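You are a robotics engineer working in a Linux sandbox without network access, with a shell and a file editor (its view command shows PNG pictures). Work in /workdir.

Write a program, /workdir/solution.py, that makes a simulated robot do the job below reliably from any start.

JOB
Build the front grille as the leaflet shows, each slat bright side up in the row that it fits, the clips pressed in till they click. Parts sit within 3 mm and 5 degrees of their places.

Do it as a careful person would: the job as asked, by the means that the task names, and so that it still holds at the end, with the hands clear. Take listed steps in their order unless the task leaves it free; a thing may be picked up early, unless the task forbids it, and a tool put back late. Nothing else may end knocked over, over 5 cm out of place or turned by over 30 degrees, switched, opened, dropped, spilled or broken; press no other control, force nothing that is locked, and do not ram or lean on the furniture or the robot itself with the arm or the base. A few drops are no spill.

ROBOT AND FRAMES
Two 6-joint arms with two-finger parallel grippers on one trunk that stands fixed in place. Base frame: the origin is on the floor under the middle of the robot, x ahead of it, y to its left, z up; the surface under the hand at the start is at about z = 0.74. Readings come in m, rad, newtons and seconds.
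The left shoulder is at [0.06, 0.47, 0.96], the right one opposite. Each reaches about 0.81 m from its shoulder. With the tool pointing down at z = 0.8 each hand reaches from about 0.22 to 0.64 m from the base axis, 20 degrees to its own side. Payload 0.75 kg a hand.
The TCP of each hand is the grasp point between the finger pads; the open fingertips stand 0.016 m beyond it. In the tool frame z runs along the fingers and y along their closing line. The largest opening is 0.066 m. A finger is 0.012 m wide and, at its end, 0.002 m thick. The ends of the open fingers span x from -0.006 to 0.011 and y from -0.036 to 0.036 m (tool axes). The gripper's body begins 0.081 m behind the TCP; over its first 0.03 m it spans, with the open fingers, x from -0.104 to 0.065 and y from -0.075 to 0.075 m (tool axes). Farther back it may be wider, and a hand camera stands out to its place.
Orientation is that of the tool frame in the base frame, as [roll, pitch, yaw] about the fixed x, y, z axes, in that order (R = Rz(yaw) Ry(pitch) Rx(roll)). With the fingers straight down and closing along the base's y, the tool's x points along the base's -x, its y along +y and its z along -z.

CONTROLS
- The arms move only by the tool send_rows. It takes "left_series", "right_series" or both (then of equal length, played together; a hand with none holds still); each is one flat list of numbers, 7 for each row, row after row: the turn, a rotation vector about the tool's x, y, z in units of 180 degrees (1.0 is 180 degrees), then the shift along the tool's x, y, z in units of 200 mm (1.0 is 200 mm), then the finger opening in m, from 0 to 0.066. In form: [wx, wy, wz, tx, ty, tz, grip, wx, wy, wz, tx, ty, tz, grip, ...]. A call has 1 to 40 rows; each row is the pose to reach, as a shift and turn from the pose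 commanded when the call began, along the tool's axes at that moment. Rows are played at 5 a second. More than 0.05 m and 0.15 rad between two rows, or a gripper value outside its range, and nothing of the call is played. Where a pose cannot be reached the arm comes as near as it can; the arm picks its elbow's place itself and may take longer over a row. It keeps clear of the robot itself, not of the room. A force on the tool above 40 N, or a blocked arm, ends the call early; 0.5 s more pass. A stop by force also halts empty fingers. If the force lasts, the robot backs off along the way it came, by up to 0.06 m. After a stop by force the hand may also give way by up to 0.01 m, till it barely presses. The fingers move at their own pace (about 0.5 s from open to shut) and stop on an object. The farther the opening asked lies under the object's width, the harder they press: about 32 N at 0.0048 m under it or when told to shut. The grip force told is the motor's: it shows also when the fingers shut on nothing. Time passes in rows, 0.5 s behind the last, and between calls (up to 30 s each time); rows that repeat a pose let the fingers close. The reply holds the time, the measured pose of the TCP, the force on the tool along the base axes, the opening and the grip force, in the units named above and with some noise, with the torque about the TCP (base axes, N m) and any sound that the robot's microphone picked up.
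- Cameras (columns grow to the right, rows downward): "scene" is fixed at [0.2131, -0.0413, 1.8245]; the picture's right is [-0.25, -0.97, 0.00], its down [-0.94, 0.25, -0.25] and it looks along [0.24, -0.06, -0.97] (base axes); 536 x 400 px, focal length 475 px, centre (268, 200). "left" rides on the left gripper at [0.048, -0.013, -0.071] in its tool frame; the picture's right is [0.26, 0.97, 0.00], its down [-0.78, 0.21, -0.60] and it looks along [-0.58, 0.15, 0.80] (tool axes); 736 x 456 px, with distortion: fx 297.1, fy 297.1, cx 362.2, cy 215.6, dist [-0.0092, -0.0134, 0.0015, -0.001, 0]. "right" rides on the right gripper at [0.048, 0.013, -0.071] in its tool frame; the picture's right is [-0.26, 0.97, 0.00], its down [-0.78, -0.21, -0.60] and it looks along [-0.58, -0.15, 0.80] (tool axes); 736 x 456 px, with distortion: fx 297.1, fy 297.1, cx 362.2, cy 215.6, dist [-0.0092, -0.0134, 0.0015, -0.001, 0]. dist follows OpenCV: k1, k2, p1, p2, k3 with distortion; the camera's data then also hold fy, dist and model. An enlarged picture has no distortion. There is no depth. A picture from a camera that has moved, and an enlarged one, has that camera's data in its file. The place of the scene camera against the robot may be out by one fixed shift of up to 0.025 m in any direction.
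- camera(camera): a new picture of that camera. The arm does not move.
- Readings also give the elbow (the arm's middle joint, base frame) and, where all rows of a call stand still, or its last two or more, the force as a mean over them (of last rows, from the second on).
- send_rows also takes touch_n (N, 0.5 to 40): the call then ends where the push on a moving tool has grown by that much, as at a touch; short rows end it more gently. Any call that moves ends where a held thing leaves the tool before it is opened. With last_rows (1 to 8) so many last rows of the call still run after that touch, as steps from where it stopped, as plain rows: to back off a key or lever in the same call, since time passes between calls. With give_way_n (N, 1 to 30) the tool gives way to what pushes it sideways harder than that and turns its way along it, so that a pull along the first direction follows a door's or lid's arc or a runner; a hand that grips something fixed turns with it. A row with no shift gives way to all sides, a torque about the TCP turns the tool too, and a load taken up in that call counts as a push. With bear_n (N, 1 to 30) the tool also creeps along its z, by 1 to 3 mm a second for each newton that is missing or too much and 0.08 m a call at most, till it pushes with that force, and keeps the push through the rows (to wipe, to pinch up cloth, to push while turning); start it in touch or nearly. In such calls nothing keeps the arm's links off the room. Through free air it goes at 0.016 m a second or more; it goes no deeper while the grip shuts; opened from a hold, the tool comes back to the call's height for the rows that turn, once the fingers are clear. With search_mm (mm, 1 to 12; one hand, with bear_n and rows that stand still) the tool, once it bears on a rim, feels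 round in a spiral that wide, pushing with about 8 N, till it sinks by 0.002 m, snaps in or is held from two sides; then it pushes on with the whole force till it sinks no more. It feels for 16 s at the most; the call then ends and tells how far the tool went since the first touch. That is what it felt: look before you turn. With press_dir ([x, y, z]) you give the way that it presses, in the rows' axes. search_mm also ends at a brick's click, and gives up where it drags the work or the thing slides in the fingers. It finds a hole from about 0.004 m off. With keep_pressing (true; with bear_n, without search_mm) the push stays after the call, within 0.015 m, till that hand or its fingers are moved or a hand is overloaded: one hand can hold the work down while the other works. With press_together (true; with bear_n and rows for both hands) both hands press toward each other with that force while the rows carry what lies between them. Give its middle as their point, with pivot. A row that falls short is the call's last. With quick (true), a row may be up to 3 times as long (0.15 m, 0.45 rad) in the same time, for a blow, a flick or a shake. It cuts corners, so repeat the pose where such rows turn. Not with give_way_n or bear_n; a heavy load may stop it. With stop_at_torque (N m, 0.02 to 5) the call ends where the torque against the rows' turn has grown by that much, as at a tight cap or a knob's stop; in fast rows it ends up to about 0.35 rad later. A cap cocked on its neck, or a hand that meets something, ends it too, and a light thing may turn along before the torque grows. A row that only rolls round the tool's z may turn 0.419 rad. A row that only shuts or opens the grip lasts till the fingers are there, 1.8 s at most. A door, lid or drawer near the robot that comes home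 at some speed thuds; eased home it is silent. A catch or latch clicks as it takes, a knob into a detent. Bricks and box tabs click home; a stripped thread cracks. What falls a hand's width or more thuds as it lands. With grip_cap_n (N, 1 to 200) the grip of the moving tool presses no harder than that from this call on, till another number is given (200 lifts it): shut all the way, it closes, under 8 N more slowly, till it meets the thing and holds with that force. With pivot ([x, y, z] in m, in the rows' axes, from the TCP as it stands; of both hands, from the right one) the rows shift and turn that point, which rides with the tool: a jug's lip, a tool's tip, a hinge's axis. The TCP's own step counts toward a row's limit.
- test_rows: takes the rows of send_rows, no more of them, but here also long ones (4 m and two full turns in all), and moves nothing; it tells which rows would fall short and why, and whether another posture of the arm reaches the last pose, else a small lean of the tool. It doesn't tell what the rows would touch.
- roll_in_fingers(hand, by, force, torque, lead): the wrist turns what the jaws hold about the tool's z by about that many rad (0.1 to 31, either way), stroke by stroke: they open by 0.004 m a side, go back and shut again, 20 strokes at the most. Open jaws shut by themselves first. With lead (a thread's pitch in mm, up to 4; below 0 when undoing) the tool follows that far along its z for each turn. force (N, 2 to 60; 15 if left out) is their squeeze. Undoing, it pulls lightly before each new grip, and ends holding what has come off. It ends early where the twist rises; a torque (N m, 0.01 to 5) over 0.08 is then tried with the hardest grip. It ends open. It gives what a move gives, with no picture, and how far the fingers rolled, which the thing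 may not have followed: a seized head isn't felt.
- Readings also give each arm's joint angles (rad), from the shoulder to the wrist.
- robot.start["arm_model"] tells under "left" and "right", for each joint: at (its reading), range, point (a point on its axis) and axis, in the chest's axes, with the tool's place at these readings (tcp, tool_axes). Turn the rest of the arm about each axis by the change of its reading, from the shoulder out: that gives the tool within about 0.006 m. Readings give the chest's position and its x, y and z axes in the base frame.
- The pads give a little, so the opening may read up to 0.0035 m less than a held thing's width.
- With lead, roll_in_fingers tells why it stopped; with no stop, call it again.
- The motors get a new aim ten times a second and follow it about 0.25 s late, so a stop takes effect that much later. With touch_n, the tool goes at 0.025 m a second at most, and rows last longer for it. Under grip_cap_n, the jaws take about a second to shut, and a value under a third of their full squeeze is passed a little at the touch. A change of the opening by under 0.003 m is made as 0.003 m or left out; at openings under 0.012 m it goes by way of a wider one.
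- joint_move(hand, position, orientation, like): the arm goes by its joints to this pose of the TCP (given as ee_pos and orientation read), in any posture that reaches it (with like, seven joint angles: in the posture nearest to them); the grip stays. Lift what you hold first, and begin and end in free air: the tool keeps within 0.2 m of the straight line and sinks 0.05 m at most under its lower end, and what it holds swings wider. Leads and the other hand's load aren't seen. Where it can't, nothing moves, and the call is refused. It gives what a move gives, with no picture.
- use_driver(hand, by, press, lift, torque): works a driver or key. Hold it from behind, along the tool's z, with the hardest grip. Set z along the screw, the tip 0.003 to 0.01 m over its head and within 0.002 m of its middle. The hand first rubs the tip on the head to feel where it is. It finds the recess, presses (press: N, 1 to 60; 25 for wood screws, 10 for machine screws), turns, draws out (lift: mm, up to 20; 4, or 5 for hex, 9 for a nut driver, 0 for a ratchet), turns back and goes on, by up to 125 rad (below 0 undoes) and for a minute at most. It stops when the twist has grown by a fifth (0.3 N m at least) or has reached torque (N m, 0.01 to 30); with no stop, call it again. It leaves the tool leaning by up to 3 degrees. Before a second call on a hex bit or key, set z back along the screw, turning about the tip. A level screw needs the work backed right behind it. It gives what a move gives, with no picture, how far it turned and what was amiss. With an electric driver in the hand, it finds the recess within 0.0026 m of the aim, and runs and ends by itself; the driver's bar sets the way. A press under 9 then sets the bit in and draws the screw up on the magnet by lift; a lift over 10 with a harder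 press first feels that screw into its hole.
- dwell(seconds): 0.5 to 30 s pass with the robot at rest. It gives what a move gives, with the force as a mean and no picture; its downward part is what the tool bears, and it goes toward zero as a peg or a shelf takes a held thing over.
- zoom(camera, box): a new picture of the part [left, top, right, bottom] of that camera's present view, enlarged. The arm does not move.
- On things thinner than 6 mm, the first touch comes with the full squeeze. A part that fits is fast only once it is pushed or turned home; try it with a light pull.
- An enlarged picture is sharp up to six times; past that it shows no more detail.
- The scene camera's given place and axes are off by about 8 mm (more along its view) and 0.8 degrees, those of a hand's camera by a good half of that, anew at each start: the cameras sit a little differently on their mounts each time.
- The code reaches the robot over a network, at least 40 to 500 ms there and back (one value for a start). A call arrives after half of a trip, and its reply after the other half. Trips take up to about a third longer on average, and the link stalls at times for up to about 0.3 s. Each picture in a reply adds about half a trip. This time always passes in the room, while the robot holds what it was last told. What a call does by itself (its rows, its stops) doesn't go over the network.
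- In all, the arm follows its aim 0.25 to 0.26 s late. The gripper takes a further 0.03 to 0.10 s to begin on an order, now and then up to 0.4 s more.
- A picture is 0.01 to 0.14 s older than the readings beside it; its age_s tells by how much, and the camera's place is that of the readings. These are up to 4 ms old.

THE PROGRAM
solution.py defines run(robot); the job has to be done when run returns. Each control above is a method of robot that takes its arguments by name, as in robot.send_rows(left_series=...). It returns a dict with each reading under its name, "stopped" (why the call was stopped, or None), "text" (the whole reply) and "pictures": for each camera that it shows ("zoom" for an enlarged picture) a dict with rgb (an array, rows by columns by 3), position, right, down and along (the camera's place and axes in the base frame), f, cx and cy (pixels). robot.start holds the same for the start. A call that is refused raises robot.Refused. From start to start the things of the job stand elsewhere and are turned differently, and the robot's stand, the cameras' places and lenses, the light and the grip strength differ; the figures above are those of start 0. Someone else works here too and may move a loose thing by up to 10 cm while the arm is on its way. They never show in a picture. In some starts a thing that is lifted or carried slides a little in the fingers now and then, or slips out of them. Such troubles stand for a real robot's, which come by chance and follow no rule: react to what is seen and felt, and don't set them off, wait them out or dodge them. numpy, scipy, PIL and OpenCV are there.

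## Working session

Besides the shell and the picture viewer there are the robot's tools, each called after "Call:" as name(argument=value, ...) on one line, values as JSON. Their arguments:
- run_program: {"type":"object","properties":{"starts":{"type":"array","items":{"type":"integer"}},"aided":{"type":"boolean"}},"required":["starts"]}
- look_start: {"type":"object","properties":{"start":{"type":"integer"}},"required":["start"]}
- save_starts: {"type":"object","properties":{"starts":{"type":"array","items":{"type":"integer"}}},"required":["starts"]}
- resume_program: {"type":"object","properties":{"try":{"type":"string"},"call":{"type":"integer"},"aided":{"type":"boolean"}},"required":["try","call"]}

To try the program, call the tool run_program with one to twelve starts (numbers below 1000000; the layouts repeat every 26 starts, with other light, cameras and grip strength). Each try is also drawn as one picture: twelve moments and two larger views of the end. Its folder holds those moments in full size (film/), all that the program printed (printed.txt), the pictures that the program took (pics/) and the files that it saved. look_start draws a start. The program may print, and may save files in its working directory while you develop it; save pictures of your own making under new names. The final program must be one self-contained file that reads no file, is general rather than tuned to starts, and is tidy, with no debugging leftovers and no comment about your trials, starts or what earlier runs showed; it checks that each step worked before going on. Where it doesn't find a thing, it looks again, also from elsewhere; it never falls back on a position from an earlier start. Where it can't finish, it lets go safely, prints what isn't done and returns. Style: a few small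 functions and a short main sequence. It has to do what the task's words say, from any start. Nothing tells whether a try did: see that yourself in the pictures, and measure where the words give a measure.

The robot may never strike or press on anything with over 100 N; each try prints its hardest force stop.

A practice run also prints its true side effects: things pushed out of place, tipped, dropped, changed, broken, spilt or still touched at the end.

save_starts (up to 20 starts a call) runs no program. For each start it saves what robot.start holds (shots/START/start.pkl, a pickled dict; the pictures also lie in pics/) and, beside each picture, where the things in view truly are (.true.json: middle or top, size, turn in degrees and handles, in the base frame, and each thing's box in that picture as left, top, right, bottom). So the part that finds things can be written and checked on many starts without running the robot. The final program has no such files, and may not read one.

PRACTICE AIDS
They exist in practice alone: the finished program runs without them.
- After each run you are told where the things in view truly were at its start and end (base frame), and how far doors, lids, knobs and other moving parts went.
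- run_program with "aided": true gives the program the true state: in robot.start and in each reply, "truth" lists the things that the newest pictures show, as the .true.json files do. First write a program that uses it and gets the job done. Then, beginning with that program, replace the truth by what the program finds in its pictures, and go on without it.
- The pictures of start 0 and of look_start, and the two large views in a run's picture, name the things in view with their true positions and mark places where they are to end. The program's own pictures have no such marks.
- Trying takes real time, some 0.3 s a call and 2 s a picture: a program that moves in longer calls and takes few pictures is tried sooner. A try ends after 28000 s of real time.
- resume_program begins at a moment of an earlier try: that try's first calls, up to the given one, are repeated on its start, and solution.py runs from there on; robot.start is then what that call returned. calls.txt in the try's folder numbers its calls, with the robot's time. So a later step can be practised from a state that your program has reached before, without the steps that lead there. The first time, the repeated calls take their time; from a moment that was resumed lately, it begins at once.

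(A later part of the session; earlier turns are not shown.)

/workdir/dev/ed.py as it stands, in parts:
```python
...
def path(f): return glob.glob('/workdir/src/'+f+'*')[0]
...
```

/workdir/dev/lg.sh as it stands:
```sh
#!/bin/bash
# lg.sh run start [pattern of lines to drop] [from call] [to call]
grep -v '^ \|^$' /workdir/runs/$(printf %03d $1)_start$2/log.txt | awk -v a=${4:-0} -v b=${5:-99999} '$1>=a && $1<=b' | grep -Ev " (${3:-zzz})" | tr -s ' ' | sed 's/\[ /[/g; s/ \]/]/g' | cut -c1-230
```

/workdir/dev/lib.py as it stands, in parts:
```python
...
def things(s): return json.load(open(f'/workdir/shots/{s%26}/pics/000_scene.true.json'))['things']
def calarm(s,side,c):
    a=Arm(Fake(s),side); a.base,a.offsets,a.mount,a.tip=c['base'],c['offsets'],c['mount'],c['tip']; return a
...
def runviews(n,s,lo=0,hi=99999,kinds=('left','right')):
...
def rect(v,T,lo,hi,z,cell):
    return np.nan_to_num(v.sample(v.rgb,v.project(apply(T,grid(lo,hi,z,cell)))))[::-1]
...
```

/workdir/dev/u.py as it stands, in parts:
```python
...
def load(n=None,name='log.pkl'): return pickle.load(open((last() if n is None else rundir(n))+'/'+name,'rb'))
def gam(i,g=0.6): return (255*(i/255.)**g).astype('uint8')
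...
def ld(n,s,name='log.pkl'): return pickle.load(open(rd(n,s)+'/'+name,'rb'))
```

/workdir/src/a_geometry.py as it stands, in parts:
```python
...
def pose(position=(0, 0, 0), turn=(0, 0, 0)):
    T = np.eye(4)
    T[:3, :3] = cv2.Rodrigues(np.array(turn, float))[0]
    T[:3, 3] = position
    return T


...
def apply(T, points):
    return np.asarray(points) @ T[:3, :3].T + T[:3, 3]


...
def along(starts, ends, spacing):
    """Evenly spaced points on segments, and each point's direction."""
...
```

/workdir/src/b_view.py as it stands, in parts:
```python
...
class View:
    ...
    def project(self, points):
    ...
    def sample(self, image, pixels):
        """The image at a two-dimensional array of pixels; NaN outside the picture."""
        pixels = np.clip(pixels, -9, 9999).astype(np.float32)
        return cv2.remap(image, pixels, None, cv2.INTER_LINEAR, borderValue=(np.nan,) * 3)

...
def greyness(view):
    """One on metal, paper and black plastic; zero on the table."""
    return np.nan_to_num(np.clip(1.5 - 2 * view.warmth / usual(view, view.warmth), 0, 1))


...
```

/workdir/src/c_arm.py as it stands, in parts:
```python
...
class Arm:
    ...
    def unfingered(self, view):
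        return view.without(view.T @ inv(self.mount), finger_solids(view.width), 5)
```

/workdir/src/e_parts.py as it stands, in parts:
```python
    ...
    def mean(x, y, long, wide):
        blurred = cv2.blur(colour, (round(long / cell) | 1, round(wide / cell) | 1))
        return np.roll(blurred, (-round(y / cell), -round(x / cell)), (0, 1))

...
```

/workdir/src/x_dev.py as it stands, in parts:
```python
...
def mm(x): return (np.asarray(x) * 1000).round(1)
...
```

```bash
cd /workdir && grep -h confirm runs/03[4-7]_start*/log.txt | awk '{print}' | head -150 | cut -c1-60 | paste - - - 
```

```text
104 confirm 0.66 [0.6 0.3 0. ]	148 confirm 1.0 [-0.3  0.1 -0.1]	222 confirm 0.9 [-0.1  0.  -0.1]
291 confirm 0.97 [ 0.5 -0.1  0.2]	343 confirm 0.68 [ 0.7 -0.1  0.2]	428 confirm 0.79 [-0.4 -0.4  0. ]
103 confirm 0.66 [-0.1  0.4  0. ]	147 confirm 1.0 [-0.3 -0.  -0.2]	182 confirm 1.0 [-0.3  0.4 -0.4]
255 confirm 1.0 [-0.4  0.1 -0.2]	284 confirm 1.0 [ 0.2  0.2 -0. ]	313 confirm 1.0 [-0.3  0.1 -0.2]
382 confirm 0.9 [0.1 0.1 0.2]	460 confirm 0.6 [0.5 0.1 0.1]	501 confirm 0.69 [0.1 0.2 0. ]
541 confirm 0.76 [-0.   0.1  0. ]	576 confirm 0.6 [-0.2  0.3 -0.1]	103 confirm 0.66 [-0.2  0.1 -0.1]
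148 confirm 1.0 [-0.2 -0.5 -0.2]	218 confirm 0.71 [ 0.5 -0.1  0.1]	247 confirm 0.74 [ 0.7 -0.1  0.1]
276 confirm 0.9 [-0.3  0.1 -0.4]	302 confirm 0.9 [-0.1  0.2 -0.1]	104 confirm 0.66 [0.3 0.  0.1]
149 confirm 1.0 [-0.1 -0.3 -0.2]	178 confirm 1.0 [-0.1 -0.3 -0.1]	249 confirm 0.81 [-0.3  0.3  0. ]
337 confirm 0.76 [ 0.4 -0.3  0.5]	369 confirm 0.88 [ 0.3 -0.2  0.1]	395 confirm 0.88 [0.3 0.3 0.1]
421 confirm 0.83 [-0.2 -0.  -0.2]	103 confirm 0.72 [1.5 0.2 0.3]	153 confirm 1.0 [-0.  -0.5 -0.2]
256 confirm 1.0 [-0.3  0.2 -0.1]	326 confirm 0.83 [ 0.1 -0.1  0. ]	426 confirm 0.43 [-0.  -0.1  0.1]
103 confirm 0.73 [-0.  -0.5 -0.2]	149 confirm 1.0 [-0.2  0.1 -0.2]	220 confirm 1.0 [-0.2  0.2 -0.1]
295 confirm 0.57 [ 0.  -0.6 -0.1]	322 confirm 0.67 [-0.2  0.1 -0.1]	351 confirm 0.71 [ 0.2  0.7 -0.3]
379 confirm 0.83 [ 0.  -0.4 -0.1]	103 confirm 0.66 [-0.3  0.5 -0.1]	155 confirm 0.93 [-0.3 -0.2 -0.2]
234 confirm 1.0 [-0.3  0.4 -0.4]	311 confirm 0.83 [-0. -0. -0.]	342 confirm 0.93 [ 0.1 -0.   0. ]
428 confirm 0.76 [ 0.1  0.4 -0. ]	103 confirm 0.65 [-0.3 -0.4 -0. ]	155 confirm 1.0 [ 0.  -0.5 -0.1]
193 confirm 1.0 [ 0.3 -0.1 -0. ]	282 confirm 0.64 [ 0.4 -0.2  0. ]	389 confirm 0.52 [0.5 0.2 0.3]
487 confirm 0.9 [-0.4  0.1  0.2]	104 confirm 0.66 [-0.3 -0.  -0. ]	156 confirm 1.0 [-0.  0. -0.]
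234 confirm 0.67 [ 0.5 -0.1  0.1]	354 confirm 0.67 [ 0.4 -0.   0.1]	456 confirm 0.9 [ 0.1 -0.  -0. ]
103 confirm 0.66 [ 0.   0.1 -0. ]	155 confirm 1.0 [-0.2 -0.1 -0.1]	232 confirm 1.0 [-0.1  0.4  0. ]
270 confirm 1.0 [0.3 0.1 0. ]	346 confirm 0.88 [-0.6 -0.2 -0.4]	424 confirm 0.67 [-0.  0. -0.]
454 confirm 0.57 [-0.  0.  0.]	479 confirm 0.83 [-0.2  0.1 -0.1]	518 confirm 0.9 [-0.   0.3  0.2]
104 confirm 0.65 [ 0.3 -0.4  0.3]	156 confirm 1.0 [-0.4 -0.2 -0.1]	234 confirm 1.0 [0.1 0.1 0. ]
282 confirm 0.98 [ 0.   0.2 -0. ]	359 confirm 0.9 [ 0.3 -0.4  0.2]	463 confirm 0.88 [0.  0.2 0.1]
103 confirm 0.73 [ 0.6 -0.8 -0.2]	156 confirm 1.0 [ 0.1 -0.3 -0. ]	181 confirm 1.0 [0.  0.3 0. ]
208 confirm 1.0 [0.1 0.  0. ]	286 confirm 1.0 [-0.2  0.2 -0.3]	312 confirm 1.0 [-0.  0. -0.]
390 confirm 0.45 [-0.3 -0.2  0.1]	431 confirm 0.93 [ 0.5 -0.1  0.4]	533 confirm 0.86 [0.1 0.  0. ]
103 confirm 0.66 [-0.4 -0.2  0.1]	155 confirm 1.0 [-0.2  0.1 -0.1]	234 confirm 0.21 [ 3.9 -1.8 -0.8]
273 confirm 0.86 [0.1 0.  0. ]	351 confirm 0.86 [ 0.1  0.2 -0. ]	450 confirm 0.79 [-0.4  0.3  0.1]
104 confirm 0.65 [ 0.3 -0.1  0.1]	157 confirm 1.0 [ 0.2 -0.2  0. ]	232 confirm 0.86 [ 0.1 -0.3 -0. ]
326 confirm 0.9 [0. 0. 0.]	547 confirm 0.38 [1.7 6.  0.4]	104 confirm 0.98 [3.2 0.  1.3]
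166 confirm 0.93 [2.2 0.3 0.8]	228 confirm 0.85 [ 2.  -0.3  0.8]	277 confirm 0.48 [-1.5 -3.3  0.3]
325 confirm 0.87 [-50.3   3.  -33.2]	356 confirm 0.83 [-61.4   4.5 -40.5]	387 confirm 0.76 [ 2.  -0.4  0.2]
441 confirm 0.7 [-0.1  0.2  0.1]	486 confirm 1.0 [-0.4  0.  -0.3]	568 confirm 0.74 [0.3 0.1 0.2]
606 confirm 0.86 [-0.2 -0.1 -0. ]	103 confirm 0.82 [-16.    6.1 -11. ]	158 confirm 0.28 [-1.9  0.8 -0.1]
205 confirm 0.99 [ 1.9 -0.4  0.8]	266 confirm 0.83 [-6.   2.1 -7.3]	321 confirm 0.25 [-2.3  0.  -0.3]
378 confirm 0.56 [-1.6  1.3  0.4]	438 confirm 0.67 [ 2.1 -1.2  1. ]	487 confirm 0.64 [ 0.3 -0.2  0.2]
532 confirm 1.0 [-0.1  0.  -0. ]	606 confirm 0.55 [0.1 0.4 0.1]	705 confirm 0.71 [ 0.1 -0.1 -0. ]
878 confirm 0.9 [-0.1  0.   0. ]	104 confirm 0.85 [-2.1 -0.  -0.6]	151 confirm 0.8 [-2.6  0.2 -0.7]
194 confirm 0.08 [-2.7  1.1 -0.1]	242 confirm 0.72 [-2.7 -0.2 -0.7]	289 confirm 0.5 [-0.1 -1.9 -0.2]
336 confirm 0.49 [-1.8 -1.7 -0.3]	393 confirm 0.65 [-0.1 -0.4 -0.1]	439 confirm 1.0 [-0.3  0.4 -0.3]
520 confirm 0.76 [0.3 0.2 0.2]	556 confirm 0.69 [ 0.  -0.1  0.1]	594 confirm 0.81 [-0.1 -0.  -0.1]
664 confirm 0.9 [ 0.3 -0.2  0. ]	103 confirm 0.78 [-3.9 -0.  -1.2]	103 confirm 0.57 [-0.8  0.3  0.3]
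168 confirm 0.63 [-1.6  0.2  0.4]	238 confirm 0.7 [-0.8 -0.6 -0.8]	286 confirm 0.53 [-2.1  0.6 -0.1]
351 confirm 0.48 [-1.7 -1.7 -0.1]	399 confirm 0.67 [ 0.1  0.5 -0.2]	454 confirm 1.0 [-0.4 -0.  -0.2]
536 confirm 0.98 [-0.2 -0.2 -0.2]	606 confirm 0.9 [0.2 0.  0.2]	678 confirm 0.81 [0.  0.4 0.5]
103 confirm 0.62 [-1.4 -0.4 -0.6]	151 confirm 0.7 [-0.8 -0.7 -0.3]	199 confirm 0.61 [-0.4 -0.4 -0.1]
247 confirm 0.49 [-3.  -2.4 -0.9]	295 confirm 0.48 [-0.1 -2.4 -0.1]	343 confirm 0.72 [-0.1 -0.4 -0.2]
389 confirm 1.0 [-0.2 -0.6 -0.3]	461 confirm 1.0 [-0.2 -0.1 -0. ]	524 confirm 0.74 [0.1 0.6 0.1]
```

```bash
cd /workdir && cat > dev/m1.py <<'E'
# first measured place of each part against the start's truth
from lib import *
for d in sorted(glob.glob('/workdir/runs/0[23]*_start*')):
    n,s=int(os.path.basename(d)[:3]),int(d.split('start')[1])
    try: o=pickle.load(open(d+'/out.pkl','rb'))
    except Exception: continue
    if 'confirm' not in o: continue
    th=things(s); out=[]
    for c,solids,T,_ in o['confirm']:
        big=np.ptp(np.vstack(solids),axis=0)
        kind='clip' if big.max()<0.05 else 'slat' if len(solids)==1 else 'surround'
        cand=[t for t in th if kind in t['name'] and 'stand' not in t['name'] and 'rest' not in t['name']]
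        dd=min(norm(np.array(t.get('middle',t.get('top')))[:2]-T[:2,3]) for t in cand)
        out.append('%s%d'%(kind[:2],dd*1000))
    fr=[t for t in th if 'frame' in t['name']][0]
    print(n,s,'frame',mm(norm(np.array(fr['middle'][:2])-o['frame'][:2,3])),' '.join(out))
E
cd dev && python3 m1.py; python3 -c "
from lib import *
for t in things(3): print(t)" | cut -c1-250
```

```text
{'name': 'grille frame', 'centre': [0.438, -0.104, 0.755], 'size': [0.383, 0.199, 0.029], 'yaw': -99.0, 'tilt': 0, 'foot_top_z': [0.74, 0.769], 'box': [223, 138, 316, 228]}
{'name': 'shortest grille slat', 'centre': [0.49, 0.185, 0.76], 'size': [0.282, 0.01, 0.016], 'yaw': 0.0, 'tilt': 0, 'foot_top_z': [0.752, 0.768], 'box': [188, 228, 271, 261]}
{'name': 'short grille slat', 'centre': [0.489, 0.404, 0.748], 'size': [0.294, 0.01, 0.016], 'yaw': 26.0, 'tilt': 0, 'foot_top_z': [0.74, 0.756], 'box': [142, 304, 248, 318]}
{'name': 'medium grille slat', 'centre': [0.49, 0.145, 0.76], 'size': [0.306, 0.01, 0.016], 'yaw': 0.0, 'tilt': 0, 'foot_top_z': [0.752, 0.768], 'box': [191, 217, 279, 252]}
{'name': 'long grille slat', 'centre': [0.49, 0.225, 0.76], 'size': [0.318, 0.01, 0.016], 'yaw': 0.0, 'tilt': 0, 'foot_top_z': [0.752, 0.768], 'box': [177, 236, 272, 275]}
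{'name': 'longest grille slat', 'centre': [0.49, 0.265, 0.76], 'size': [0.33, 0.01, 0.016], 'yaw': 0.0, 'tilt': 0, 'foot_top_z': [0.752, 0.768], 'box': [169, 246, 269, 288]}
{'name': 'grille surround', 'centre': [0.575, -0.546, 0.747], 'size': [0.372, 0.19, 0.015], 'yaw': -11.0, 'tilt': 0, 'foot_top_z': [0.74, 0.755], 'box': [237, 80, 313, 117]}
{'name': 'push clip', 'centre': [0.64, 0.028, 0.747], 'size': [0.018, 0.018, 0.038], 'yaw': -10.0, 'tilt': 77, 'foot_top_z': [0.734, 0.76], 'box': [206, 193, 215, 199]}
{'name': 'slat rest', 'centre': [0.49, 0.225, 0.746], 'size': [0.184, 0.19, 0.012], 'yaw': 0.0, 'tilt': 0, 'foot_top_z': [0.74, 0.752], 'box': [182, 223, 263, 296]}Traceback (most recent call last):
  File "/workdir/dev/m1.py", line 13, in <module>
    dd=min(norm(np.array(t.get('middle',t.get('top')))[:2]-T[:2,3]) for t in cand)
  File "/workdir/dev/m1.py", line 13, in <genexpr>
    dd=min(norm(np.array(t.get('middle',t.get('top')))[:2]-T[:2,3]) for t in cand)
                ~~~~~~~~~~~~~~~~~~~~~~~~~~~~~~~~~~~~~~^^^^
IndexError: too many indices for array: array is 0-dimensional, but 1 were indexed
```

```bash
cd /workdir/dev && cat real.py; sed -i "s/t.get('middle',t.get('top'))/t['centre']/; s/fr\['middle'\]/fr['centre']/" m1.py; sed -i "s/dd=min(norm(np.array(t\['centre'\])\[:2\]-T\[:2,3\]) for t in cand)/dd=min([norm(np.array(t['centre'])[:2]-T[:2,3]) for t in cand] or [9])/" m1.py; python3 m1.py 2>&1 | tail -50; ls ../runs/037_start49
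```

```text
from lib import *
def layout(s):
    t=things(s); get=lambda n:[x for x in t if n in x['name']]
    b=Bench.__new__(Bench); b.arms=[Arm(Fake(s),side) for side in ('left','right')]
    flat=lambda x:pose([*x['centre'][:2],TABLE])@turned(Z,x['yaw'])
    b.frame=flat(get('frame')[0]); b.things={}
    if get('stand'): b.things['stand']=Body(STAND_SOLIDS),flat(get('stand')[0])
    if get('leaflet'):
        L=get('leaflet')[0]; b.things['leaflet']=Body([LEAFLET_SOLID]),flat(L)@turned(Z,90)@pose(-0.0965*X)
    clips=[]
    for c in get('push clip'):
        if c['tilt']>45: clips.append(pose(c['centre'])@turned(Z,c['yaw'])@turned(Y,-c['tilt'])@pose(0.008*Z))
        else: clips.append(pose(c['centre'])@pose(0.008*Z))
    b.grille=[prism(FRAME_OUTLINE,0,0.029),prism(SURROUND_OUTER,0,0.036)]
    for a in b.arms: a.goal=a.q=a.parked
    return b,clips
33 26 frame 29.2 su30 cl29 cl29 cl22 cl32 cl31
33 27 frame 7.7 su10 cl8 cl7 cl13 cl13 cl14
33 34 frame 11.0 su11 cl17 cl18 cl13 cl53 cl6
33 36 frame 14.6 su16 cl14 cl13 cl13
33 39 frame 23.5 su22 cl22 cl27 cl24 cl21 cl23 cl30
33 44 frame 28.4 su27 cl27 cl35 cl31 cl29 cl179 cl44
35 26 frame 29.2 su30 cl29 cl30 cl22 cl36 cl287
35 27 frame 7.7 su10 cl8 cl7 cl8 cl8 cl8 cl3 cl12 cl7 cl13 cl15
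35 30 frame 22.0 su23 cl21 cl29 cl30 cl30 cl31
35 32 frame 27.7 su27 cl50 cl50 cl21 cl33 cl282 cl281 cl281
35 36 frame 14.6 su16 cl14 cl14 cl16 cl21
35 44 frame 28.4 su27 cl16 cl28 cl11 cl17 cl26 cl27
36 27 frame 7.7 su11 cl8 cl7 cl15 cl3 cl15
36 30 frame 22.0 su22 cl21 cl24 cl33 cl25 cl30
36 32 frame 27.7 su27 cl50 cl21 cl35 cl22
36 38 frame 14.4 su16 cl15 cl13 cl14 cl15 cl22 cl23 cl38 cl227
36 42 frame 14.0 su15 cl14 cl15 cl176 cl6 cl7
36 44 frame 28.4 su27 cl27 cl27 cl27 cl15 cl15 cl29 cl20 cl94
36 46 frame 24.6 su22 cl23 cl25 cl29 cl20 cl177
36 51 frame 20.6 su11 cl18 cl16 cl12 cl346
37 29 frame 27.3 sl23 sl23 sl25 sl22 sl24 sl24 sl20 su32 cl193 cl33 cl310
37 37 frame 10.8 sl7 sl333 sl7 sl7 sl308 sl8 sl7 su14 cl9 cl15 cl10 cl41
37 39 frame 23.5 sl24 sl24 sl359 sl24 sl24 sl24 su22 cl22 cl27 cl25 cl25 cl30
37 41 frame 14.2 sl13
37 43 frame 10.1 sl14 sl13 sl12 sl14 sl13 su5 cl10 cl10 cl19 cl9
37 48 frame 25.0 sl23 sl23 sl24 sl21 sl22 su28 cl186 cl139 cl261 cl19
37 49 frame 21.9 sl23 sl318 sl23 sl24 sl19 sl25 sl23 sl24 sl23 sl18 su26 cl28 cl19 cl16 cl85 cl29 cl29
37 51 frame 20.6 sl28 sl27 sl26 sl28 sl26 su11 cl18 cl15
calls.txt
film
film.png
log.txt
out.pkl
pics
printed.txt
solution.py
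```

```bash
cd /workdir/dev && cat > m2.py <<'E'
from lib import *
def there(view,solids,T):
    P=np.vstack([s.mean(axis=0)+0.5*(s-s.mean(axis=0)) if 0 else along(*[[x] for x in axis_of(s)],0.002)[0] for s in solids])
    g=np.where(np.isfinite(view.light),greyness(view),np.nan).astype(np.float32)
    v=view.sample(g,view.project(apply(T,P))[None])
    return np.nanmean(v) if np.isfinite(v).any() else -1, np.isfinite(v).sum()
def axis_of(s):
    m=s.mean(axis=0); u=np.linalg.svd(s-m)[2][0]; t=(s-m)@u
    return m+0.8*t.min()*u,m+0.8*t.max()*u
for n,s in [(37,x) for x in (29,37,39,43,48,49,51)]+[(36,x) for x in (27,30,38,44)]:
    o=ld(n,s,'out.pkl'); out=[]
    views,_=runviews(n,s,100)
    for c,solids,T,_ in o['confirm']:
        v=[v for v in views if v.call<=c][-1]
        a=calarm(s,v.side,o['cal'][v.side]); v=a.unfingered(v)
        r=there(v,solids,T); r2=there(v,solids,pose([0.012,0.012,0])@T)
        out.append('%.2f/%d/%.2f'%(*r,r2[0]))
    print(n,s,' '.join(out))
E
python3 m2.py
```

```text
bash: 10676 Killed                     python3 m2.py
```

```bash
cd /workdir/dev && python3 - <<'E'
s=open('m2.py').read()
s=s.replace("    views,_=runviews(n,s,100)\n","").replace("v=[v for v in views if v.call<=c][-1]","v=runviews(n,s,c,c)[0][-1]")
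open('m2.py','w').write(s)
E
time python3 m2.py
```

```text
37 29 1.00/89/0.05 1.00/87/0.18 1.00/84/0.13 1.00/101/0.41 1.00/74/0.10 1.00/93/0.14 1.00/92/0.12 1.00/163/0.69 0.73/17/0.43 1.00/17/0.07 1.00/17/0.00
37 37 1.00/81/0.20 1.00/93/1.00 1.00/88/0.09 1.00/95/0.19 1.00/87/1.00 1.00/83/0.11 1.00/81/0.05 1.00/235/0.75 0.80/17/0.25 0.88/17/0.01 1.00/17/0.59 0.76/17/0.02
37 39 1.00/88/0.29 1.00/85/0.19 1.00/85/1.00 1.00/82/0.24 1.00/76/0.13 1.00/83/0.17 1.00/164/0.92 0.72/17/0.00 1.00/17/0.00 1.00/17/0.00 1.00/17/0.00 1.00/17/0.18
37 43 1.00/82/0.15 1.00/80/0.19 1.00/90/0.22 1.00/66/0.20 1.00/91/0.16 1.00/223/0.49 0.68/17/0.59 0.64/17/0.59 1.00/17/0.01 1.00/17/0.17
37 48 1.00/85/0.15 1.00/82/0.20 1.00/83/0.25 1.00/80/0.27 1.00/78/0.18 1.00/153/1.00 0.69/17/0.53 1.00/17/0.00 1.00/17/0.02 1.00/17/0.15
37 49 1.00/87/0.33 1.00/106/1.00 1.00/104/0.10 1.00/84/0.29 1.00/85/0.38 1.00/82/0.39 1.00/99/0.18 1.00/101/0.22 1.00/73/0.23 1.00/82/0.26 1.00/144/1.00 1.00/17/0.00 1.00/17/0.51 1.00/17/0.50 1.00/17/0.01 1.00/17/0.00 1.00/17/0.00
37 51 1.00/94/0.24 1.00/81/0.14 1.00/79/0.16 1.00/82/0.09 1.00/79/0.09 1.00/219/0.58 0.68/17/0.59 1.00/17/0.17
36 27 1.00/217/0.87 0.69/17/0.59 0.65/17/0.00 1.00/17/0.00 1.00/17/0.21 1.00/17/0.00
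36 30 1.00/202/0.84 0.90/17/0.32 1.00/17/0.00 1.00/17/0.00 1.00/17/0.46 1.00/17/0.00
36 38 1.00/210/0.77 0.72/17/0.54 0.69/17/0.56 1.00/17/0.00 1.00/17/0.00 0.99/17/0.00 0.97/17/0.00 1.00/17/0.01 1.00/17/0.26
36 44 1.00/134/0.61 0.73/15/0.58 1.00/17/0.00 1.00/17/0.00 0.64/17/0.00 0.63/17/0.00 0.87/17/0.03 1.00/17/0.00 1.00/17/0.01
real	0m13.366s
user	0m12.838s
sys	0m0.422s
```

```bash
cd /workdir && for f in runs/037_start*/log.txt; do echo $f; grep -B2 'SEATED' $f | grep -E 'shine|slat|SEATED' | tr -s ' ' | sed 's/\[ /[/g' | paste - - - | cut -c1-200 | grep shine; done; ls runs | sed 's/_.*//' | uniq -c | tail -15 | paste - - - - -
```

```text
runs/037_start29/log.txt
151 shine 1.0 [5.7 4.7 4.3 3.5]	151 slat 327.2 0 22.5 3.1	151 SEATED [0.4 -0.4 -0.5 -0. -3.1 0. ]
213 shine 1.0 [5.5 4.7 4.2 3.6]	213 slat 314.4 0 23.0 -0.0	213 SEATED [0.4 -0.2 0. -0. -0. -1.3]
263 shine 0.98 [5.2 4.8 3.9 3.7]	263 slat 303.2 0 22.5 3.3	263 SEATED [-1.2 0. -0.5 0. -3.3 0. ]
311 shine 0.98 [5.3 4.7 4. 3.6]	311 slat 290.8 0 23.0 6.9	311 SEATED [-0.6 -0.2 0. 0. -6.9 1.4]
342 shine 0.06 [2.5 2.5 2.8 2.9]	342 slat 303.1 -90.0 35.5 82.5	342 SEATED None
373 shine 0.14 [2.4 3.1 2.8 3.1]	373 slat 304.1 90.0 34.0 92.1	373 SEATED None
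427 shine 0.95 [5.3 4.9 4. 3.9]	427 slat 278.4 0 23.5 3.6	427 SEATED [-1.2 0. 0.5 0. -3.6 2.9]
runs/037_start37/log.txt
149 shine 1.17 [5.8 5.2 4.6 4.9]	149 slat 326.9 0 32.0 73.4	149 SEATED [16.3 0.8 9. 0. -73.5 0. ]
191 shine 1.15 [5.3 4.8 3.9 3.6]	191 slat 324.0 0 25.5 3.1	191 SEATED [-0.4 -0.4 2.5 0. -3.1 0. ]
252 shine 1.11 [5.1 4.7 3.9 3.5]	252 slat 314.0 0 24.0 0.0	252 SEATED [-0.2 -0.8 1. 0. 0. -5.1]
312 shine 1.0 [5.7 5. 4.5 3.9]	312 slat 305.1 0 30.0 -45.9	312 SEATED [-4.3 0.6 7. -0.1 45.9 3.9]
364 shine 1.07 [5.1 4.8 3.9 3.6]	364 slat 302.4 0 23.5 3.3	364 SEATED [-0.4 -0.6 0.5 -0. -3.3 -1.3]
424 shine 1.05 [5. 4.8 3.8 3.6]	424 slat 290.4 0 23.5 3.4	424 SEATED [-0.4 -0.8 0.5 0. -3.4 0. ]
473 shine 0.97 [5.1 4.5 3.8 3.4]	473 slat 277.6 0 24.5 -3.6	473 SEATED [0.4 -0.4 1.5 -0. 3.6 0. ]
runs/037_start39/log.txt
137 shine 1.03 [4.7 6. 3.6 4.6]	137 slat 326.8 0 22.5 -3.1	137 SEATED [-0.6 0.4 -0.5 -0. 3.1 0. ]
184 shine 1.02 [5.4 6.3 4.6 4.8]	184 slat 312.8 0 35.0 -70.3	184 SEATED [-4.5 -0.2 12. -0. 70.4 1.3]
228 shine 1.02 [4.6 5.9 3.5 4.6]	228 slat 314.0 0 23.5 -3.2	228 SEATED [-1. 0.6 0.5 0. 3.2 -1.3]
275 shine 1.02 [4.7 6. 3.6 4.5]	275 slat 300.8 0 25.0 -0.0	275 SEATED [-1.2 0. 2. 0. 0. 0. ]
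322 shine 1.01 [4.8 6.1 3.7 4.6]	322 slat 289.6 0 24.5 3.5	322 SEATED [-0.8 0.2 1.5 -0. -3.5 -1.4]
379 shine 1.0 [4.8 6. 3.7 4.6]	379 slat 278.0 0 24.0 7.2	379 SEATED [-0.5 0.4 1. 0. -7.2 0. ]
runs/037_start41/log.txt
136 shine 1.04 [5.7 4.9 4.3 3.8]	136 slat 333.2 0 17.5 -9.0	136 SEATED None
228 shine 1.04 [5.6 4.7 4.3 3.7]	228 slat 340.0 0 12.0 -5.9	228 SEATED None
320 shine 1.03 [5.7 4.7 4.3 3.7]	320 slat 337.2 0 14.0 -5.9	320 SEATED None
412 shine 1.02 [5.9 5. 4.4 3.8]	412 slat 335.2 0 16.0 -6.0	412 SEATED None
504 shine 1.04 [5.6 4.8 4.2 3.8]	504 slat 336.8 0 14.5 -3.0	504 SEATED None
596 shine 1.03 [5.6 4.9 4.2 3.8]	596 slat 337.2 0 14.5 -8.9	596 SEATED None
runs/037_start43/log.txt
154 shine 1.09 [5.5 5.2 4.3 4.2]	154 slat 325.2 0 24.0 0.0	154 SEATED [0.6 -0.2 1. 0. 0. -1.2]
224 shine 1.03 [5.2 4.8 3.9 3.9]	224 slat 312.4 0 25.0 -6.4	224 SEATED [1. -0.4 2. 0. 6.4 -2.6]
272 shine 1.01 [5. 4.9 3.8 3.9]	272 slat 302.8 0 22.5 3.3	272 SEATED [-1. 0. -0.5 0. -3.3 0. ]
337 shine 0.98 [5. 4.7 3.8 3.7]	337 slat 288.8 0 24.5 3.5	337 SEATED [0. 0.2 1.5 0. -3.5 1.4]
385 shine 0.98 [5. 5. 3.9 4. ]	385 slat 278.4 0 23.0 7.2	385 SEATED [-1.1 0.6 0. 0. -7.2 4.3]
runs/037_start48/log.txt
137 shine 1.14 [4.5 6.8 3.5 5.3]	137 slat 326.4 0 23.0 6.1	137 SEATED [-1.2 0.4 0. -0. -6.1 -2.5]
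185 shine 1.07 [4.6 6.4 3.5 4.9]	185 slat 314.4 0 23.0 -0.0	185 SEATED [-0.8 -0.2 0. 0. -0. -1.3]
233 shine 1.03 [4.4 5.8 3.3 4.5]	233 slat 302.0 0 23.5 3.3	233 SEATED [-1. 0.2 0.5 -0. -3.3 -1.3]
281 shine 1.04 [4.6 5.2 3.5 4. ]	281 slat 290.4 0 23.0 -0.0	281 SEATED [0. 0. 0. 0. 0. 0.]
329 shine 1.0 [4.6 5.3 3.5 4.2]	329 slat 277.6 0 24.0 7.2	329 SEATED [-1.5 0.2 1. 0. -7.2 1.4]
runs/037_start49/log.txt
303 shine 1.06 [5.1 5.1 4.5 3.9]	303 slat 327.2 0 31.5 -45.8	303 SEATED [-6.9 -2.8 8.5 -0.3 45.9 14.7]
350 shine 1.07 [5.1 4.7 3.9 3.7]	350 slat 326.0 0 23.5 3.1	350 SEATED [-0.2 0.2 0.5 -0. -3.1 -1.2]
410 shine 0.12 [2.4 2.9 2.8 3.3]	410 slat 336.4 90.0 34.5 80.3	410 SEATED None
458 shine 0.12 [2.5 2.7 2.8 3.3]	458 slat 338.0 90.0 33.0 65.1	458 SEATED None
519 shine 1.06 [5. 4.9 3.8 3.8]	519 slat 312.8 0 24.5 3.2	519 SEATED [-1.2 -0.4 1.5 0. -3.2 0. ]
584 shine 1.01 [4.8 4.8 3.7 3.7]	584 slat 302.0 0 23.5 -3.3	584 SEATED [-0.6 -0.4 0.5 0. 3.3 0. ]
615 shine 0.1 [2.4 2.5 2.8 3.2]	615 slat 314.8 -90.0 34.5 85.8	615 SEATED None
646 shine 0.19 [2.5 3.2 2.7 3.3]	646 slat 313.6 -90.0 33.0 70.1	646 SEATED None
694 shine 0.99 [4.7 4.8 3.5 3.6]	694 slat 291.6 0 22.5 3.4	694 SEATED [-1. -0.6 -0.5 0. -3.4 1.4]
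742 shine 0.89 [4.9 4.4 3.7 3.3]	742 slat 278.8 0 23.0 0.0	742 SEATED [-0.2 -0.2 0. 0. -0. 1.4]
runs/037_start51/log.txt
137 shine 1.19 [5.8 4.9 4.4 3.7]	137 slat 327.6 0 22.5 -3.1	137 SEATED [0.2 -0. -0.5 -0. 3.1 2.4]
184 shine 1.09 [5.5 4.4 4.2 3.4]	184 slat 314.0 0 23.5 3.2	184 SEATED [1. 0.2 0.5 0. -3.2 3.8]
241 shine 1.03 [5.1 4.3 3.8 3.3]	241 slat 302.4 0 23.5 -3.3	241 SEATED [0.8 -0.4 0.5 -0. 3.3 2.6]
288 shine 1.01 [5.3 4.6 4. 3.5]	288 slat 290.4 0 23.5 -3.4	288 SEATED [1.2 0.2 0.5 -0. 3.4 1.4]
335 shine 0.96 [4.9 4.5 3.7 3.4]	335 slat 278.4 0 23.5 3.6	335 SEATED [-0.4 -0.4 0.5 -0. -3.6 0. ]
      1 023	      1 024	      3 025	      1 026	      1 027
      1 028	      6 029	      2 030	     12 031	      1 032
      6 033	      1 034	      6 035	      8 036	      8 037
```

```bash
cd /workdir && for s in 37 39 49; do dev/lg.sh 37 $s 'shine|things|travel|frame|around|confirm' 60 430 | grep -E 'low|=====|SEATED|closed|STOP|plan' | cut -c1-260; echo; done
```

```text
88 ===== slat 1 0
100 plan 18.0 l [2. 0. -4.6] 24 c0.8 0.022; r [32.3 0. -4.2] 32 c0.0 None; r [32.3 0. -4.2] 32 c6.2 0.019;
110 closed left 8.8 10.0 [1. 0.7 0.7 -0.3 0.3 -2.9]
111 plan 17.3 l [2.7 0. -3.5] 24 c0.0 None; r [32.3 0. -4.2] 32 c0.0 None; r [32.3 0. -4.2] 32 c6.2 0.019;
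121 closed right 8.8 10.0 [-1.6 -0.3 0.3 1.7 -2.6 -4.3]
124 plan 4.1 r [31.1 0. -3.2] 33 c0.0 None; r [31.1 0. -3.2] 33 c4.1 0.019;
140 low -2.6 3.0,1.9,16.7 -3.6,2.6,14.8 -3.2,-0.8,12.5 4.1,-1.5,11.8 4.5,-0.2,9.2 -2.5,2.7,6.6 -3.4,0.5,5.0 3.2,-2.0,3.8 1.4,-0.0,1.9 1.4,0.2,0.4 0.3,0.2,-2.1 -1.0,1.2,-2.6
149 SEATED [16.3 0.8 9. 0. -73.5 0.]
149 ===== slat 1 1
155 plan 3.6 r [0. 0. -5.] 0 c3.0 0.022; r [0. 0. -5.] 0 c0.5 0.019;
165 closed right 9.0 10.0 [0.5 1.1 -0.2 -3.8 1.2 0.7]
166 plan 0.7 r [0.5 0. -5.2] 0 c0.0 None; r [0.5 0. -5.2] 0 c0.7 0.019;
182 low 0.5 -2.4,0.3,16.4 1.0,-1.3,17.2 0.9,-0.0,14.5 -1.8,0.8,10.9 -2.0,1.0,8.8 0.2,-0.9,10.4 0.2,-0.3,6.8 -1.7,0.8,1.8 -1.3,0.7,1.2 -1.0,0.5,0.6 -1.0,0.7,0.6 -1.2,0.8,0.5
191 SEATED [-0.4 -0.4 2.5 0. -3.1 0.]
191 ===== slat 2 0
202 plan 16.3 l [32.3 0. -4.2] 32 c2.5 0.022; r [2. 0. -4.6] 24 c0.0 None; r [2. 0. -4.6] 24 c3.8 0.019;
212 closed left 9.0 10.0 [-0.6 -0. 0.6 1.5 -2.8 3.1]
213 plan 13.8 l [32.1 0. -3.5] 33 c0.0 None; r [2. 0. -4.6] 24 c0.0 None; r [2. 0. -4.6] 24 c3.8 0.019;
224 closed right 9.0 10.0 [-1.1 -0.3 0.2 0.9 -4.7 3.]
227 plan 4.4 r [1. 0. -4.8] 23 c0.0 None; r [1. 0. -4.8] 23 c4.4 0.019;
243 low -0.6 -3.6,-0.2,18.1 3.0,-0.1,16.4 1.7,1.4,13.6 -2.6,1.7,11.4 -2.6,1.3,9.4 0.7,-0.9,10.5 0.5,0.1,7.0 -0.8,0.9,2.8 -1.0,0.9,2.4 -0.8,1.2,1.2 -0.4,1.0,-0.6 -0.4,1.0,-0.6
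252 SEATED [-0.2 -0.8 1. 0. 0. -5.1]
252 ===== slat 3 0
263 plan 16.4 l [-32.3 0. -4.2] 33 c2.7 0.022; r [-2. 0. -4.6] 24 c0.0 None; r [-2. 0. -4.6] 24 c3.6 0.019;
273 closed left 8.8 10.0 [0.1 0.8 -1. 0.3 -1.8 8.3]
274 plan 13.6 l [-31.7 0. -5.] 32 c0.0 None; r [-2. 0. -4.6] 24 c0.0 None; r [-2. 0. -4.6] 24 c3.6 0.019;
284 closed right 8.8 10.0 [0.9 -0.2 -1. -2.6 -0. -4.8]
287 plan 7.1 r [-1.6 0. -5.8] 24 c0.0 None; r [-1.6 0. -5.8] 24 c7.1 0.019;
303 low -1.5 -1.4,-1.7,16.4 6.0,-1.7,13.9 5.6,1.8,12.8 -0.3,2.8,11.6 -1.5,-0.7,8.8 5.1,-1.9,6.1 6.2,0.9,5.7 -0.9,1.4,4.1 -2.4,-0.1,2.7 0.1,-0.2,-0.4 0.1,0.3,-1.5 0.2,0.3,-1.5
312 SEATED [-4.3 0.6 7. -0.1 45.9 3.9]
312 ===== slat 3 1
318 plan 2.3 r [0. 0. -5.] 0 c1.8 0.022; r [0. 0. -5.] 0 c0.5 0.019;
338 closed right 9.0 10.0 [-0.3 -0. 0.8 3.4 -0.9 3.5]
339 plan 0.1 r [-0.3 0. -4.2] 0 c0.0 None; r [-0.3 0. -4.2] 0 c0.1 0.019;
355 low -0.3 -3.0,-0.6,19.1 2.9,-1.2,17.4 1.4,1.0,15.1 -2.0,0.9,12.7 -2.2,0.6,12.0 0.5,-0.9,9.8 0.4,-0.8,8.4 -1.0,0.5,3.1 -0.4,0.2,2.8 -0.1,0.1,1.0 0.3,-0.2,-0.3 0.3,-0.1,-0.3
364 SEATED [-0.4 -0.6 0.5 -0. -3.3 -1.3]
364 ===== slat 4 0
375 plan 18.0 l [33. 0. -4.6] 24 c2.7 0.022; r [2.7 0. -4.2] 33 c0.0 None; r [2.7 0. -4.2] 33 c5.3 0.019;
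385 closed left 9.0 10.0 [-0.2 -1.6 0.1 2.1 -1.6 -0.7]
386 plan 15.3 l [32.9 0. -4.5] 24 c0.0 None; r [2.7 0. -4.2] 33 c0.0 None; r [2.7 0. -4.2] 33 c5.3 0.019;
396 closed right 9.0 10.0 [-0.7 0.7 0.9 -1.1 -1.7 4.4]
399 plan 4.5 r [1.7 0. -3.8] 32 c0.0 None; r [1.7 0. -3.8] 32 c4.5 0.019;
415 low 0.6 -3.4,-1.2,17.2 3.6,-1.6,15.6 2.6,-0.3,12.3 -0.0,0.8,8.7 -0.6,0.8,8.2 1.4,-0.8,8.9 1.7,-0.2,5.8 -0.1,0.7,0.9 0.1,0.6,0.7 0.1,0.4,0.7 0.0,0.4,0.7 -0.2,0.7,0.6
424 SEATED [-0.4 -0.8 0.5 0. -3.4 0.]
424 ===== slat 5 0

89 ===== slat 1 0
101 plan 0.5 l [0. 0. -5.] 0 c0.0 0.022; l [0. 0. -5.] 0 c0.5 0.019;
111 closed left 8.8 10.0 [0.4 0.8 -0.1 0.7 -0.2 1.2]
112 plan 0.7 l [0.4 0. -5.1] 0 c0.0 None; l [0.4 0. -5.1] 0 c0.7 0.019;
128 low -0.8 -3.6,-1.7,18.0 2.3,-2.7,15.9 2.4,1.2,14.8 -0.8,-0.8,13.1 -3.9,-1.7,11.1 1.2,-0.9,8.9 2.3,0.3,7.6 1.0,-0.5,3.5 0.8,-0.3,0.1 1.2,-0.2,-0.4 1.2,-0.3,-0.4 1.3,-0.2,-0.8
137 SEATED [-0.6 0.4 -0.5 -0. 3.1 0.]
137 ===== slat 2 0
148 plan 0.5 l [0. 0. -5.] 0 c0.0 0.022; l [0. 0. -5.] 0 c0.5 0.019;
158 closed left 8.8 10.0 [-0.7 0.5 -0.6 -0.3 -0.7 -3.]
159 plan 1.3 l [-0.7 0. -5.6] 0 c0.0 None; l [-0.7 0. -5.6] 0 c1.3 0.019;
175 low 7.2 -4.7,-2.6,18.9 1.0,-1.6,16.8 2.3,-0.1,15.8 -5.4,0.5,14.3 -7.4,-1.3,14.0 -3.1,-0.9,11.2 -0.9,0.3,10.7 -6.3,-0.2,7.3 -7.4,-0.9,7.1 -5.0,-1.0,7.4 -2.2,0.4,7.5 -7.8,-1.0,7.2
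184 SEATED [-4.5 -0.2 12. -0. 70.4 1.3]
184 ===== slat 2 1
190 plan 3.0 r [1. 0. -4.9] 11 c1.1 0.022; r [1. 0. -4.9] 11 c1.8 0.019;
201 closed right 8.8 10.0 [2.2 0.9 -0.2 -0.5 4.9 1.8]
202 plan 1.4 r [3.2 0. -4.6] 12 c0.0 None; r [3.2 0. -4.6] 12 c1.4 0.019;
218 low 4.0 3.6,1.2,18.0 -1.6,2.0,17.0 -1.2,1.2,15.2 2.0,-0.3,9.3 1.8,-0.2,8.0 -0.0,1.4,11.9 0.0,0.6,9.3 2.5,-0.4,4.0 2.4,-0.3,4.0 0.4,0.7,5.4 0.4,-0.2,4.3 6.0,-1.8,4.0
228 SEATED [-1. 0.6 0.5 0. 3.2 -1.3]
228 ===== slat 3 0
239 plan 0.8 l [0. 0. -5.] 0 c0.0 0.022; l [0. 0. -5.] 0 c0.8 0.019;
249 closed left 8.8 10.0 [0.1 0. 0.8 1.7 3.3 5.4]
250 plan 0.4 l [0.1 0. -4.2] 0 c0.0 None; l [0.1 0. -4.2] 0 c0.4 0.019;
266 low -0.7 -4.5,-0.9,19.1 2.0,-2.1,16.3 3.2,1.7,14.4 -0.6,-0.2,13.6 -2.9,-1.2,11.5 0.1,-0.5,9.3 2.5,1.0,7.2 1.3,-0.0,3.3 1.2,0.1,-0.6 1.2,0.2,-0.5 1.2,0.1,-0.6 1.2,0.1,-0.7
275 SEATED [-1.2 0. 2. 0. 0. 0.]
275 ===== slat 4 0
286 plan 2.1 l [1. 0. -4.9] 11 c0.2 0.022; l [1. 0. -4.9] 11 c1.9 0.019;
296 closed left 8.8 10.0 [-0.9 -0.1 0.3 0.1 1. 1.1]
297 plan 1.7 l [0.1 0. -4.8] 12 c0.0 None; l [0.1 0. -4.8] 12 c1.7 0.019;
313 low -1.7 -5.1,-1.5,17.8 1.5,-2.1,17.3 2.6,1.6,15.1 -2.1,0.3,13.9 -2.6,-2.0,13.7 -1.2,-1.2,12.8 1.0,1.3,9.4 -0.5,0.5,3.7 -0.6,0.3,0.9 -0.6,0.2,0.4 -0.5,0.2,-0.9 -0.5,0.3,-1.7
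322 SEATED [-0.8 0.2 1.5 -0. -3.5 -1.4]
322 ===== slat 5 0
333 plan 3.4 l [-1. 0. -4.9] 11 c0.2 0.022; l [-1. 0. -4.9] 11 c3.2 0.019;
353 closed left 8.8 10.0 [0.1 1.2 0.1 0.3 -0.8 -2.6]
354 plan 3.1 l [-0.9 0. -4.8] 12 c0.0 None; l [-0.9 0. -4.8] 12 c3.1 0.019;
370 low -0.9 1.1,0.1,21.6 -4.8,0.4,17.5 -5.4,-2.8,15.7 1.8,-4.1,15.5 2.8,-1.6,15.5 -2.3,-0.3,9.0 -3.3,-1.7,6.9 -1.7,-1.7,6.5 -1.5,-0.4,7.8 -3.0,-0.6,2.1 -3.0,-0.8,-0.7 -3.0,-1.3,-0.9
379 SEATED [-0.5 0.4 1. 0. -7.2 0.]
379 ===== the surround 0
390 plan 1.1 r [0.5 85. 7.1] 11 c0.2 0.032; r [0.5 85. 7.1] 11 c1.0 0.029;
400 closed right 19.4 20.0 [-0.9 -0.2 -1.7 0.5 -2.1 0.7]
401 plan 1.0 r [1.7 85. 5.5] 12 c0.0 None; r [1.7 85. 5.5] 12 c1.0 0.029;
412 low 0.9 3.4,2.6,9.4 -2.5,3.7,6.5 -2.8,-2.3,5.2 1.8,-3.6,4.5 4.2,2.9,4.4 1.2,4.1,4.2 -0.5,0.2,0.9
422 SEATED [-0.2 0.4 -1.5 -2.]
422 ===== clip 1 0

245 ===== slat 1 0
263 plan 8.0 l [33. 0. -4.6] 24 c1.8 0.022; l [33. 0. -4.6] 24 c6.2 0.019;
278 closed left 8.8 10.0 [-0.2 0.6 1.4 -1.6 -1.9 -1.1]
279 plan 4.0 l [33.4 0. -3.3] 24 c0.0 None; l [33.4 0. -3.3] 24 c4.0 0.019;
293 low 11.4 1.4,-7.2,22.6 9.6,-6.7,17.7 11.4,-4.5,17.5 2.8,-1.9,16.9 0.2,-3.6,17.6 6.6,-3.2,11.6 8.7,-1.9,11.5 2.5,-1.9,11.6 1.0,-3.0,11.8 11.2,-2.0,11.4
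303 SEATED [-6.9 -2.8 8.5 -0.3 45.9 14.7]
303 ===== slat 1 1
309 plan 2.9 r [-35. 0. -5.] 0 c1.3 0.022; r [-35. 0. -5.] 0 c1.6 0.019;
324 closed right 8.8 10.0 [0.5 0.8 0.4 0.8 2.6 5.5]
325 plan 1.4 r [-34.5 0. -4.7] 0 c0.0 None; r [-34.5 0. -4.7] 0 c1.4 0.019;
341 low 0.7 -5.1,-1.6,19.4 1.1,-1.9,17.3 -0.1,-0.3,15.8 -3.7,1.0,12.4 -3.7,-0.0,9.6 -0.7,-1.0,9.2 -0.9,0.2,7.1 -2.1,0.7,3.8 -1.9,0.5,4.0 -0.6,-0.3,3.9 -0.9,0.4,0.8 -1.6,0.5,0.7
350 SEATED [-0.2 0.2 0.5 -0. -3.1 -1.2]
350 ===== slat 2 0
379 plan 7.5 l [-33. 0. -4.6] 24 c2.1 0.022; l [-33. 0. -4.6] 24 c5.4 0.019;
399 closed left 17.0 10.0 [2.4 3.7 4.2 -6.1 6. -3.9]
410 SEATED None
410 ===== slat 2 1
```

```bash
cd /workdir/dev && dev=1; ./lg.sh 37 41 'zzz' 60 140 | cut -c1-200; cat > m3.py <<'E'
from lib import *
n,s,c=map(int,sys.argv[1:4])
views,o=runviews(n,s,c-5,c); views=views[-2:]
ims=[]
for v in views:
    ims.append(gam(v.rgb))
    ims.append(gam(rect(v,o['frame'],[-0.2,0.0],[0.2,0.11],0.023,0.0005)))
cv2.imwrite('/workdir/tmp/m.png',np.vstack([np.hstack([cv2.resize(ims[0],(800,496)),cv2.resize(ims[2],(800,496))]),np.hstack([ims[1][:,:800],ims[3][:,:800]])])[...,::-1])
E
python3 m3.py 37 41 136
```

```text
78 things 1.0 [0. 0. 0.1] [0.87 0.92 0.5]
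78 calibrated left 11 [1.6 4.2 23.8 3. 3.7 3.8 2.7 1.5 4.4 5. 1.8]
78 calibrated right 11 [2.3 2.6 1.6 1.3 0.9 4.2 0.7 1.2 1.8 0.9 1.]
83 fingers 0.98 [-0.1 -0.3 0.5 1.6 -1. 3.4]
88 fingers 0.94 [0. 0.1 0.6 -0.5 -0. 2.7]
88 ===== slat 1 0
94 things 1.0 [-0. 0. -0.] [0.87 0.92 0.5]
100 shine 0.94 [5.6 5.2 4.9 4.6]
100 slat 326.0 0 28.5 -3.1
100 shine 1.12 [2.7 5.4 2.4 4.9]
100 slat 321.1 0 19.5 65.4
100 plan 1.5 l [0. 0. -5.] 0 c0.0 0.022; l [0. 0. -5.] 0 c1.5 0.019;
103 confirm 0.78 [-3.9 -0. -1.2]
108 settle [3.3 -0.6 2.3 -0.2 -14.2 3.8]
109 miss [-0.4 -0.5 -0.9]
110 closed left 8.9 10.0 [0.4 -1.1 0.7 3.6 0.9 -4.8]
111 plan 1.1 l [0.4 0. -4.3] 0 c0.0 None; l [0.4 0. -4.3] 0 c1.1 0.019;
115 settle [0.1 -0.3 0. 1.6 -1.5 3.]
127 low 6.3 2.5,1.8,17.8 -3.9,3.1,16.1 -4.0,-0.7,14.5 -1.2,1.1,13.2 1.9,2.2,10.4 -2.2,1.0,8.2 -3.9,-0.3,5.9 -1.7,1.2,6.6 2.9,2.2,7.1 0.6,1.7,7.1 -2.4,-0.5,6.4 -0.2,1.8,6.3
136 frame 0.75 [1. -0.9 -2.8]
136 shine 1.04 [5.7 4.9 4.3 3.8]
136 slat 333.2 0 17.5 -9.0
136 SEATED None
136 ===== slat 1 1
```

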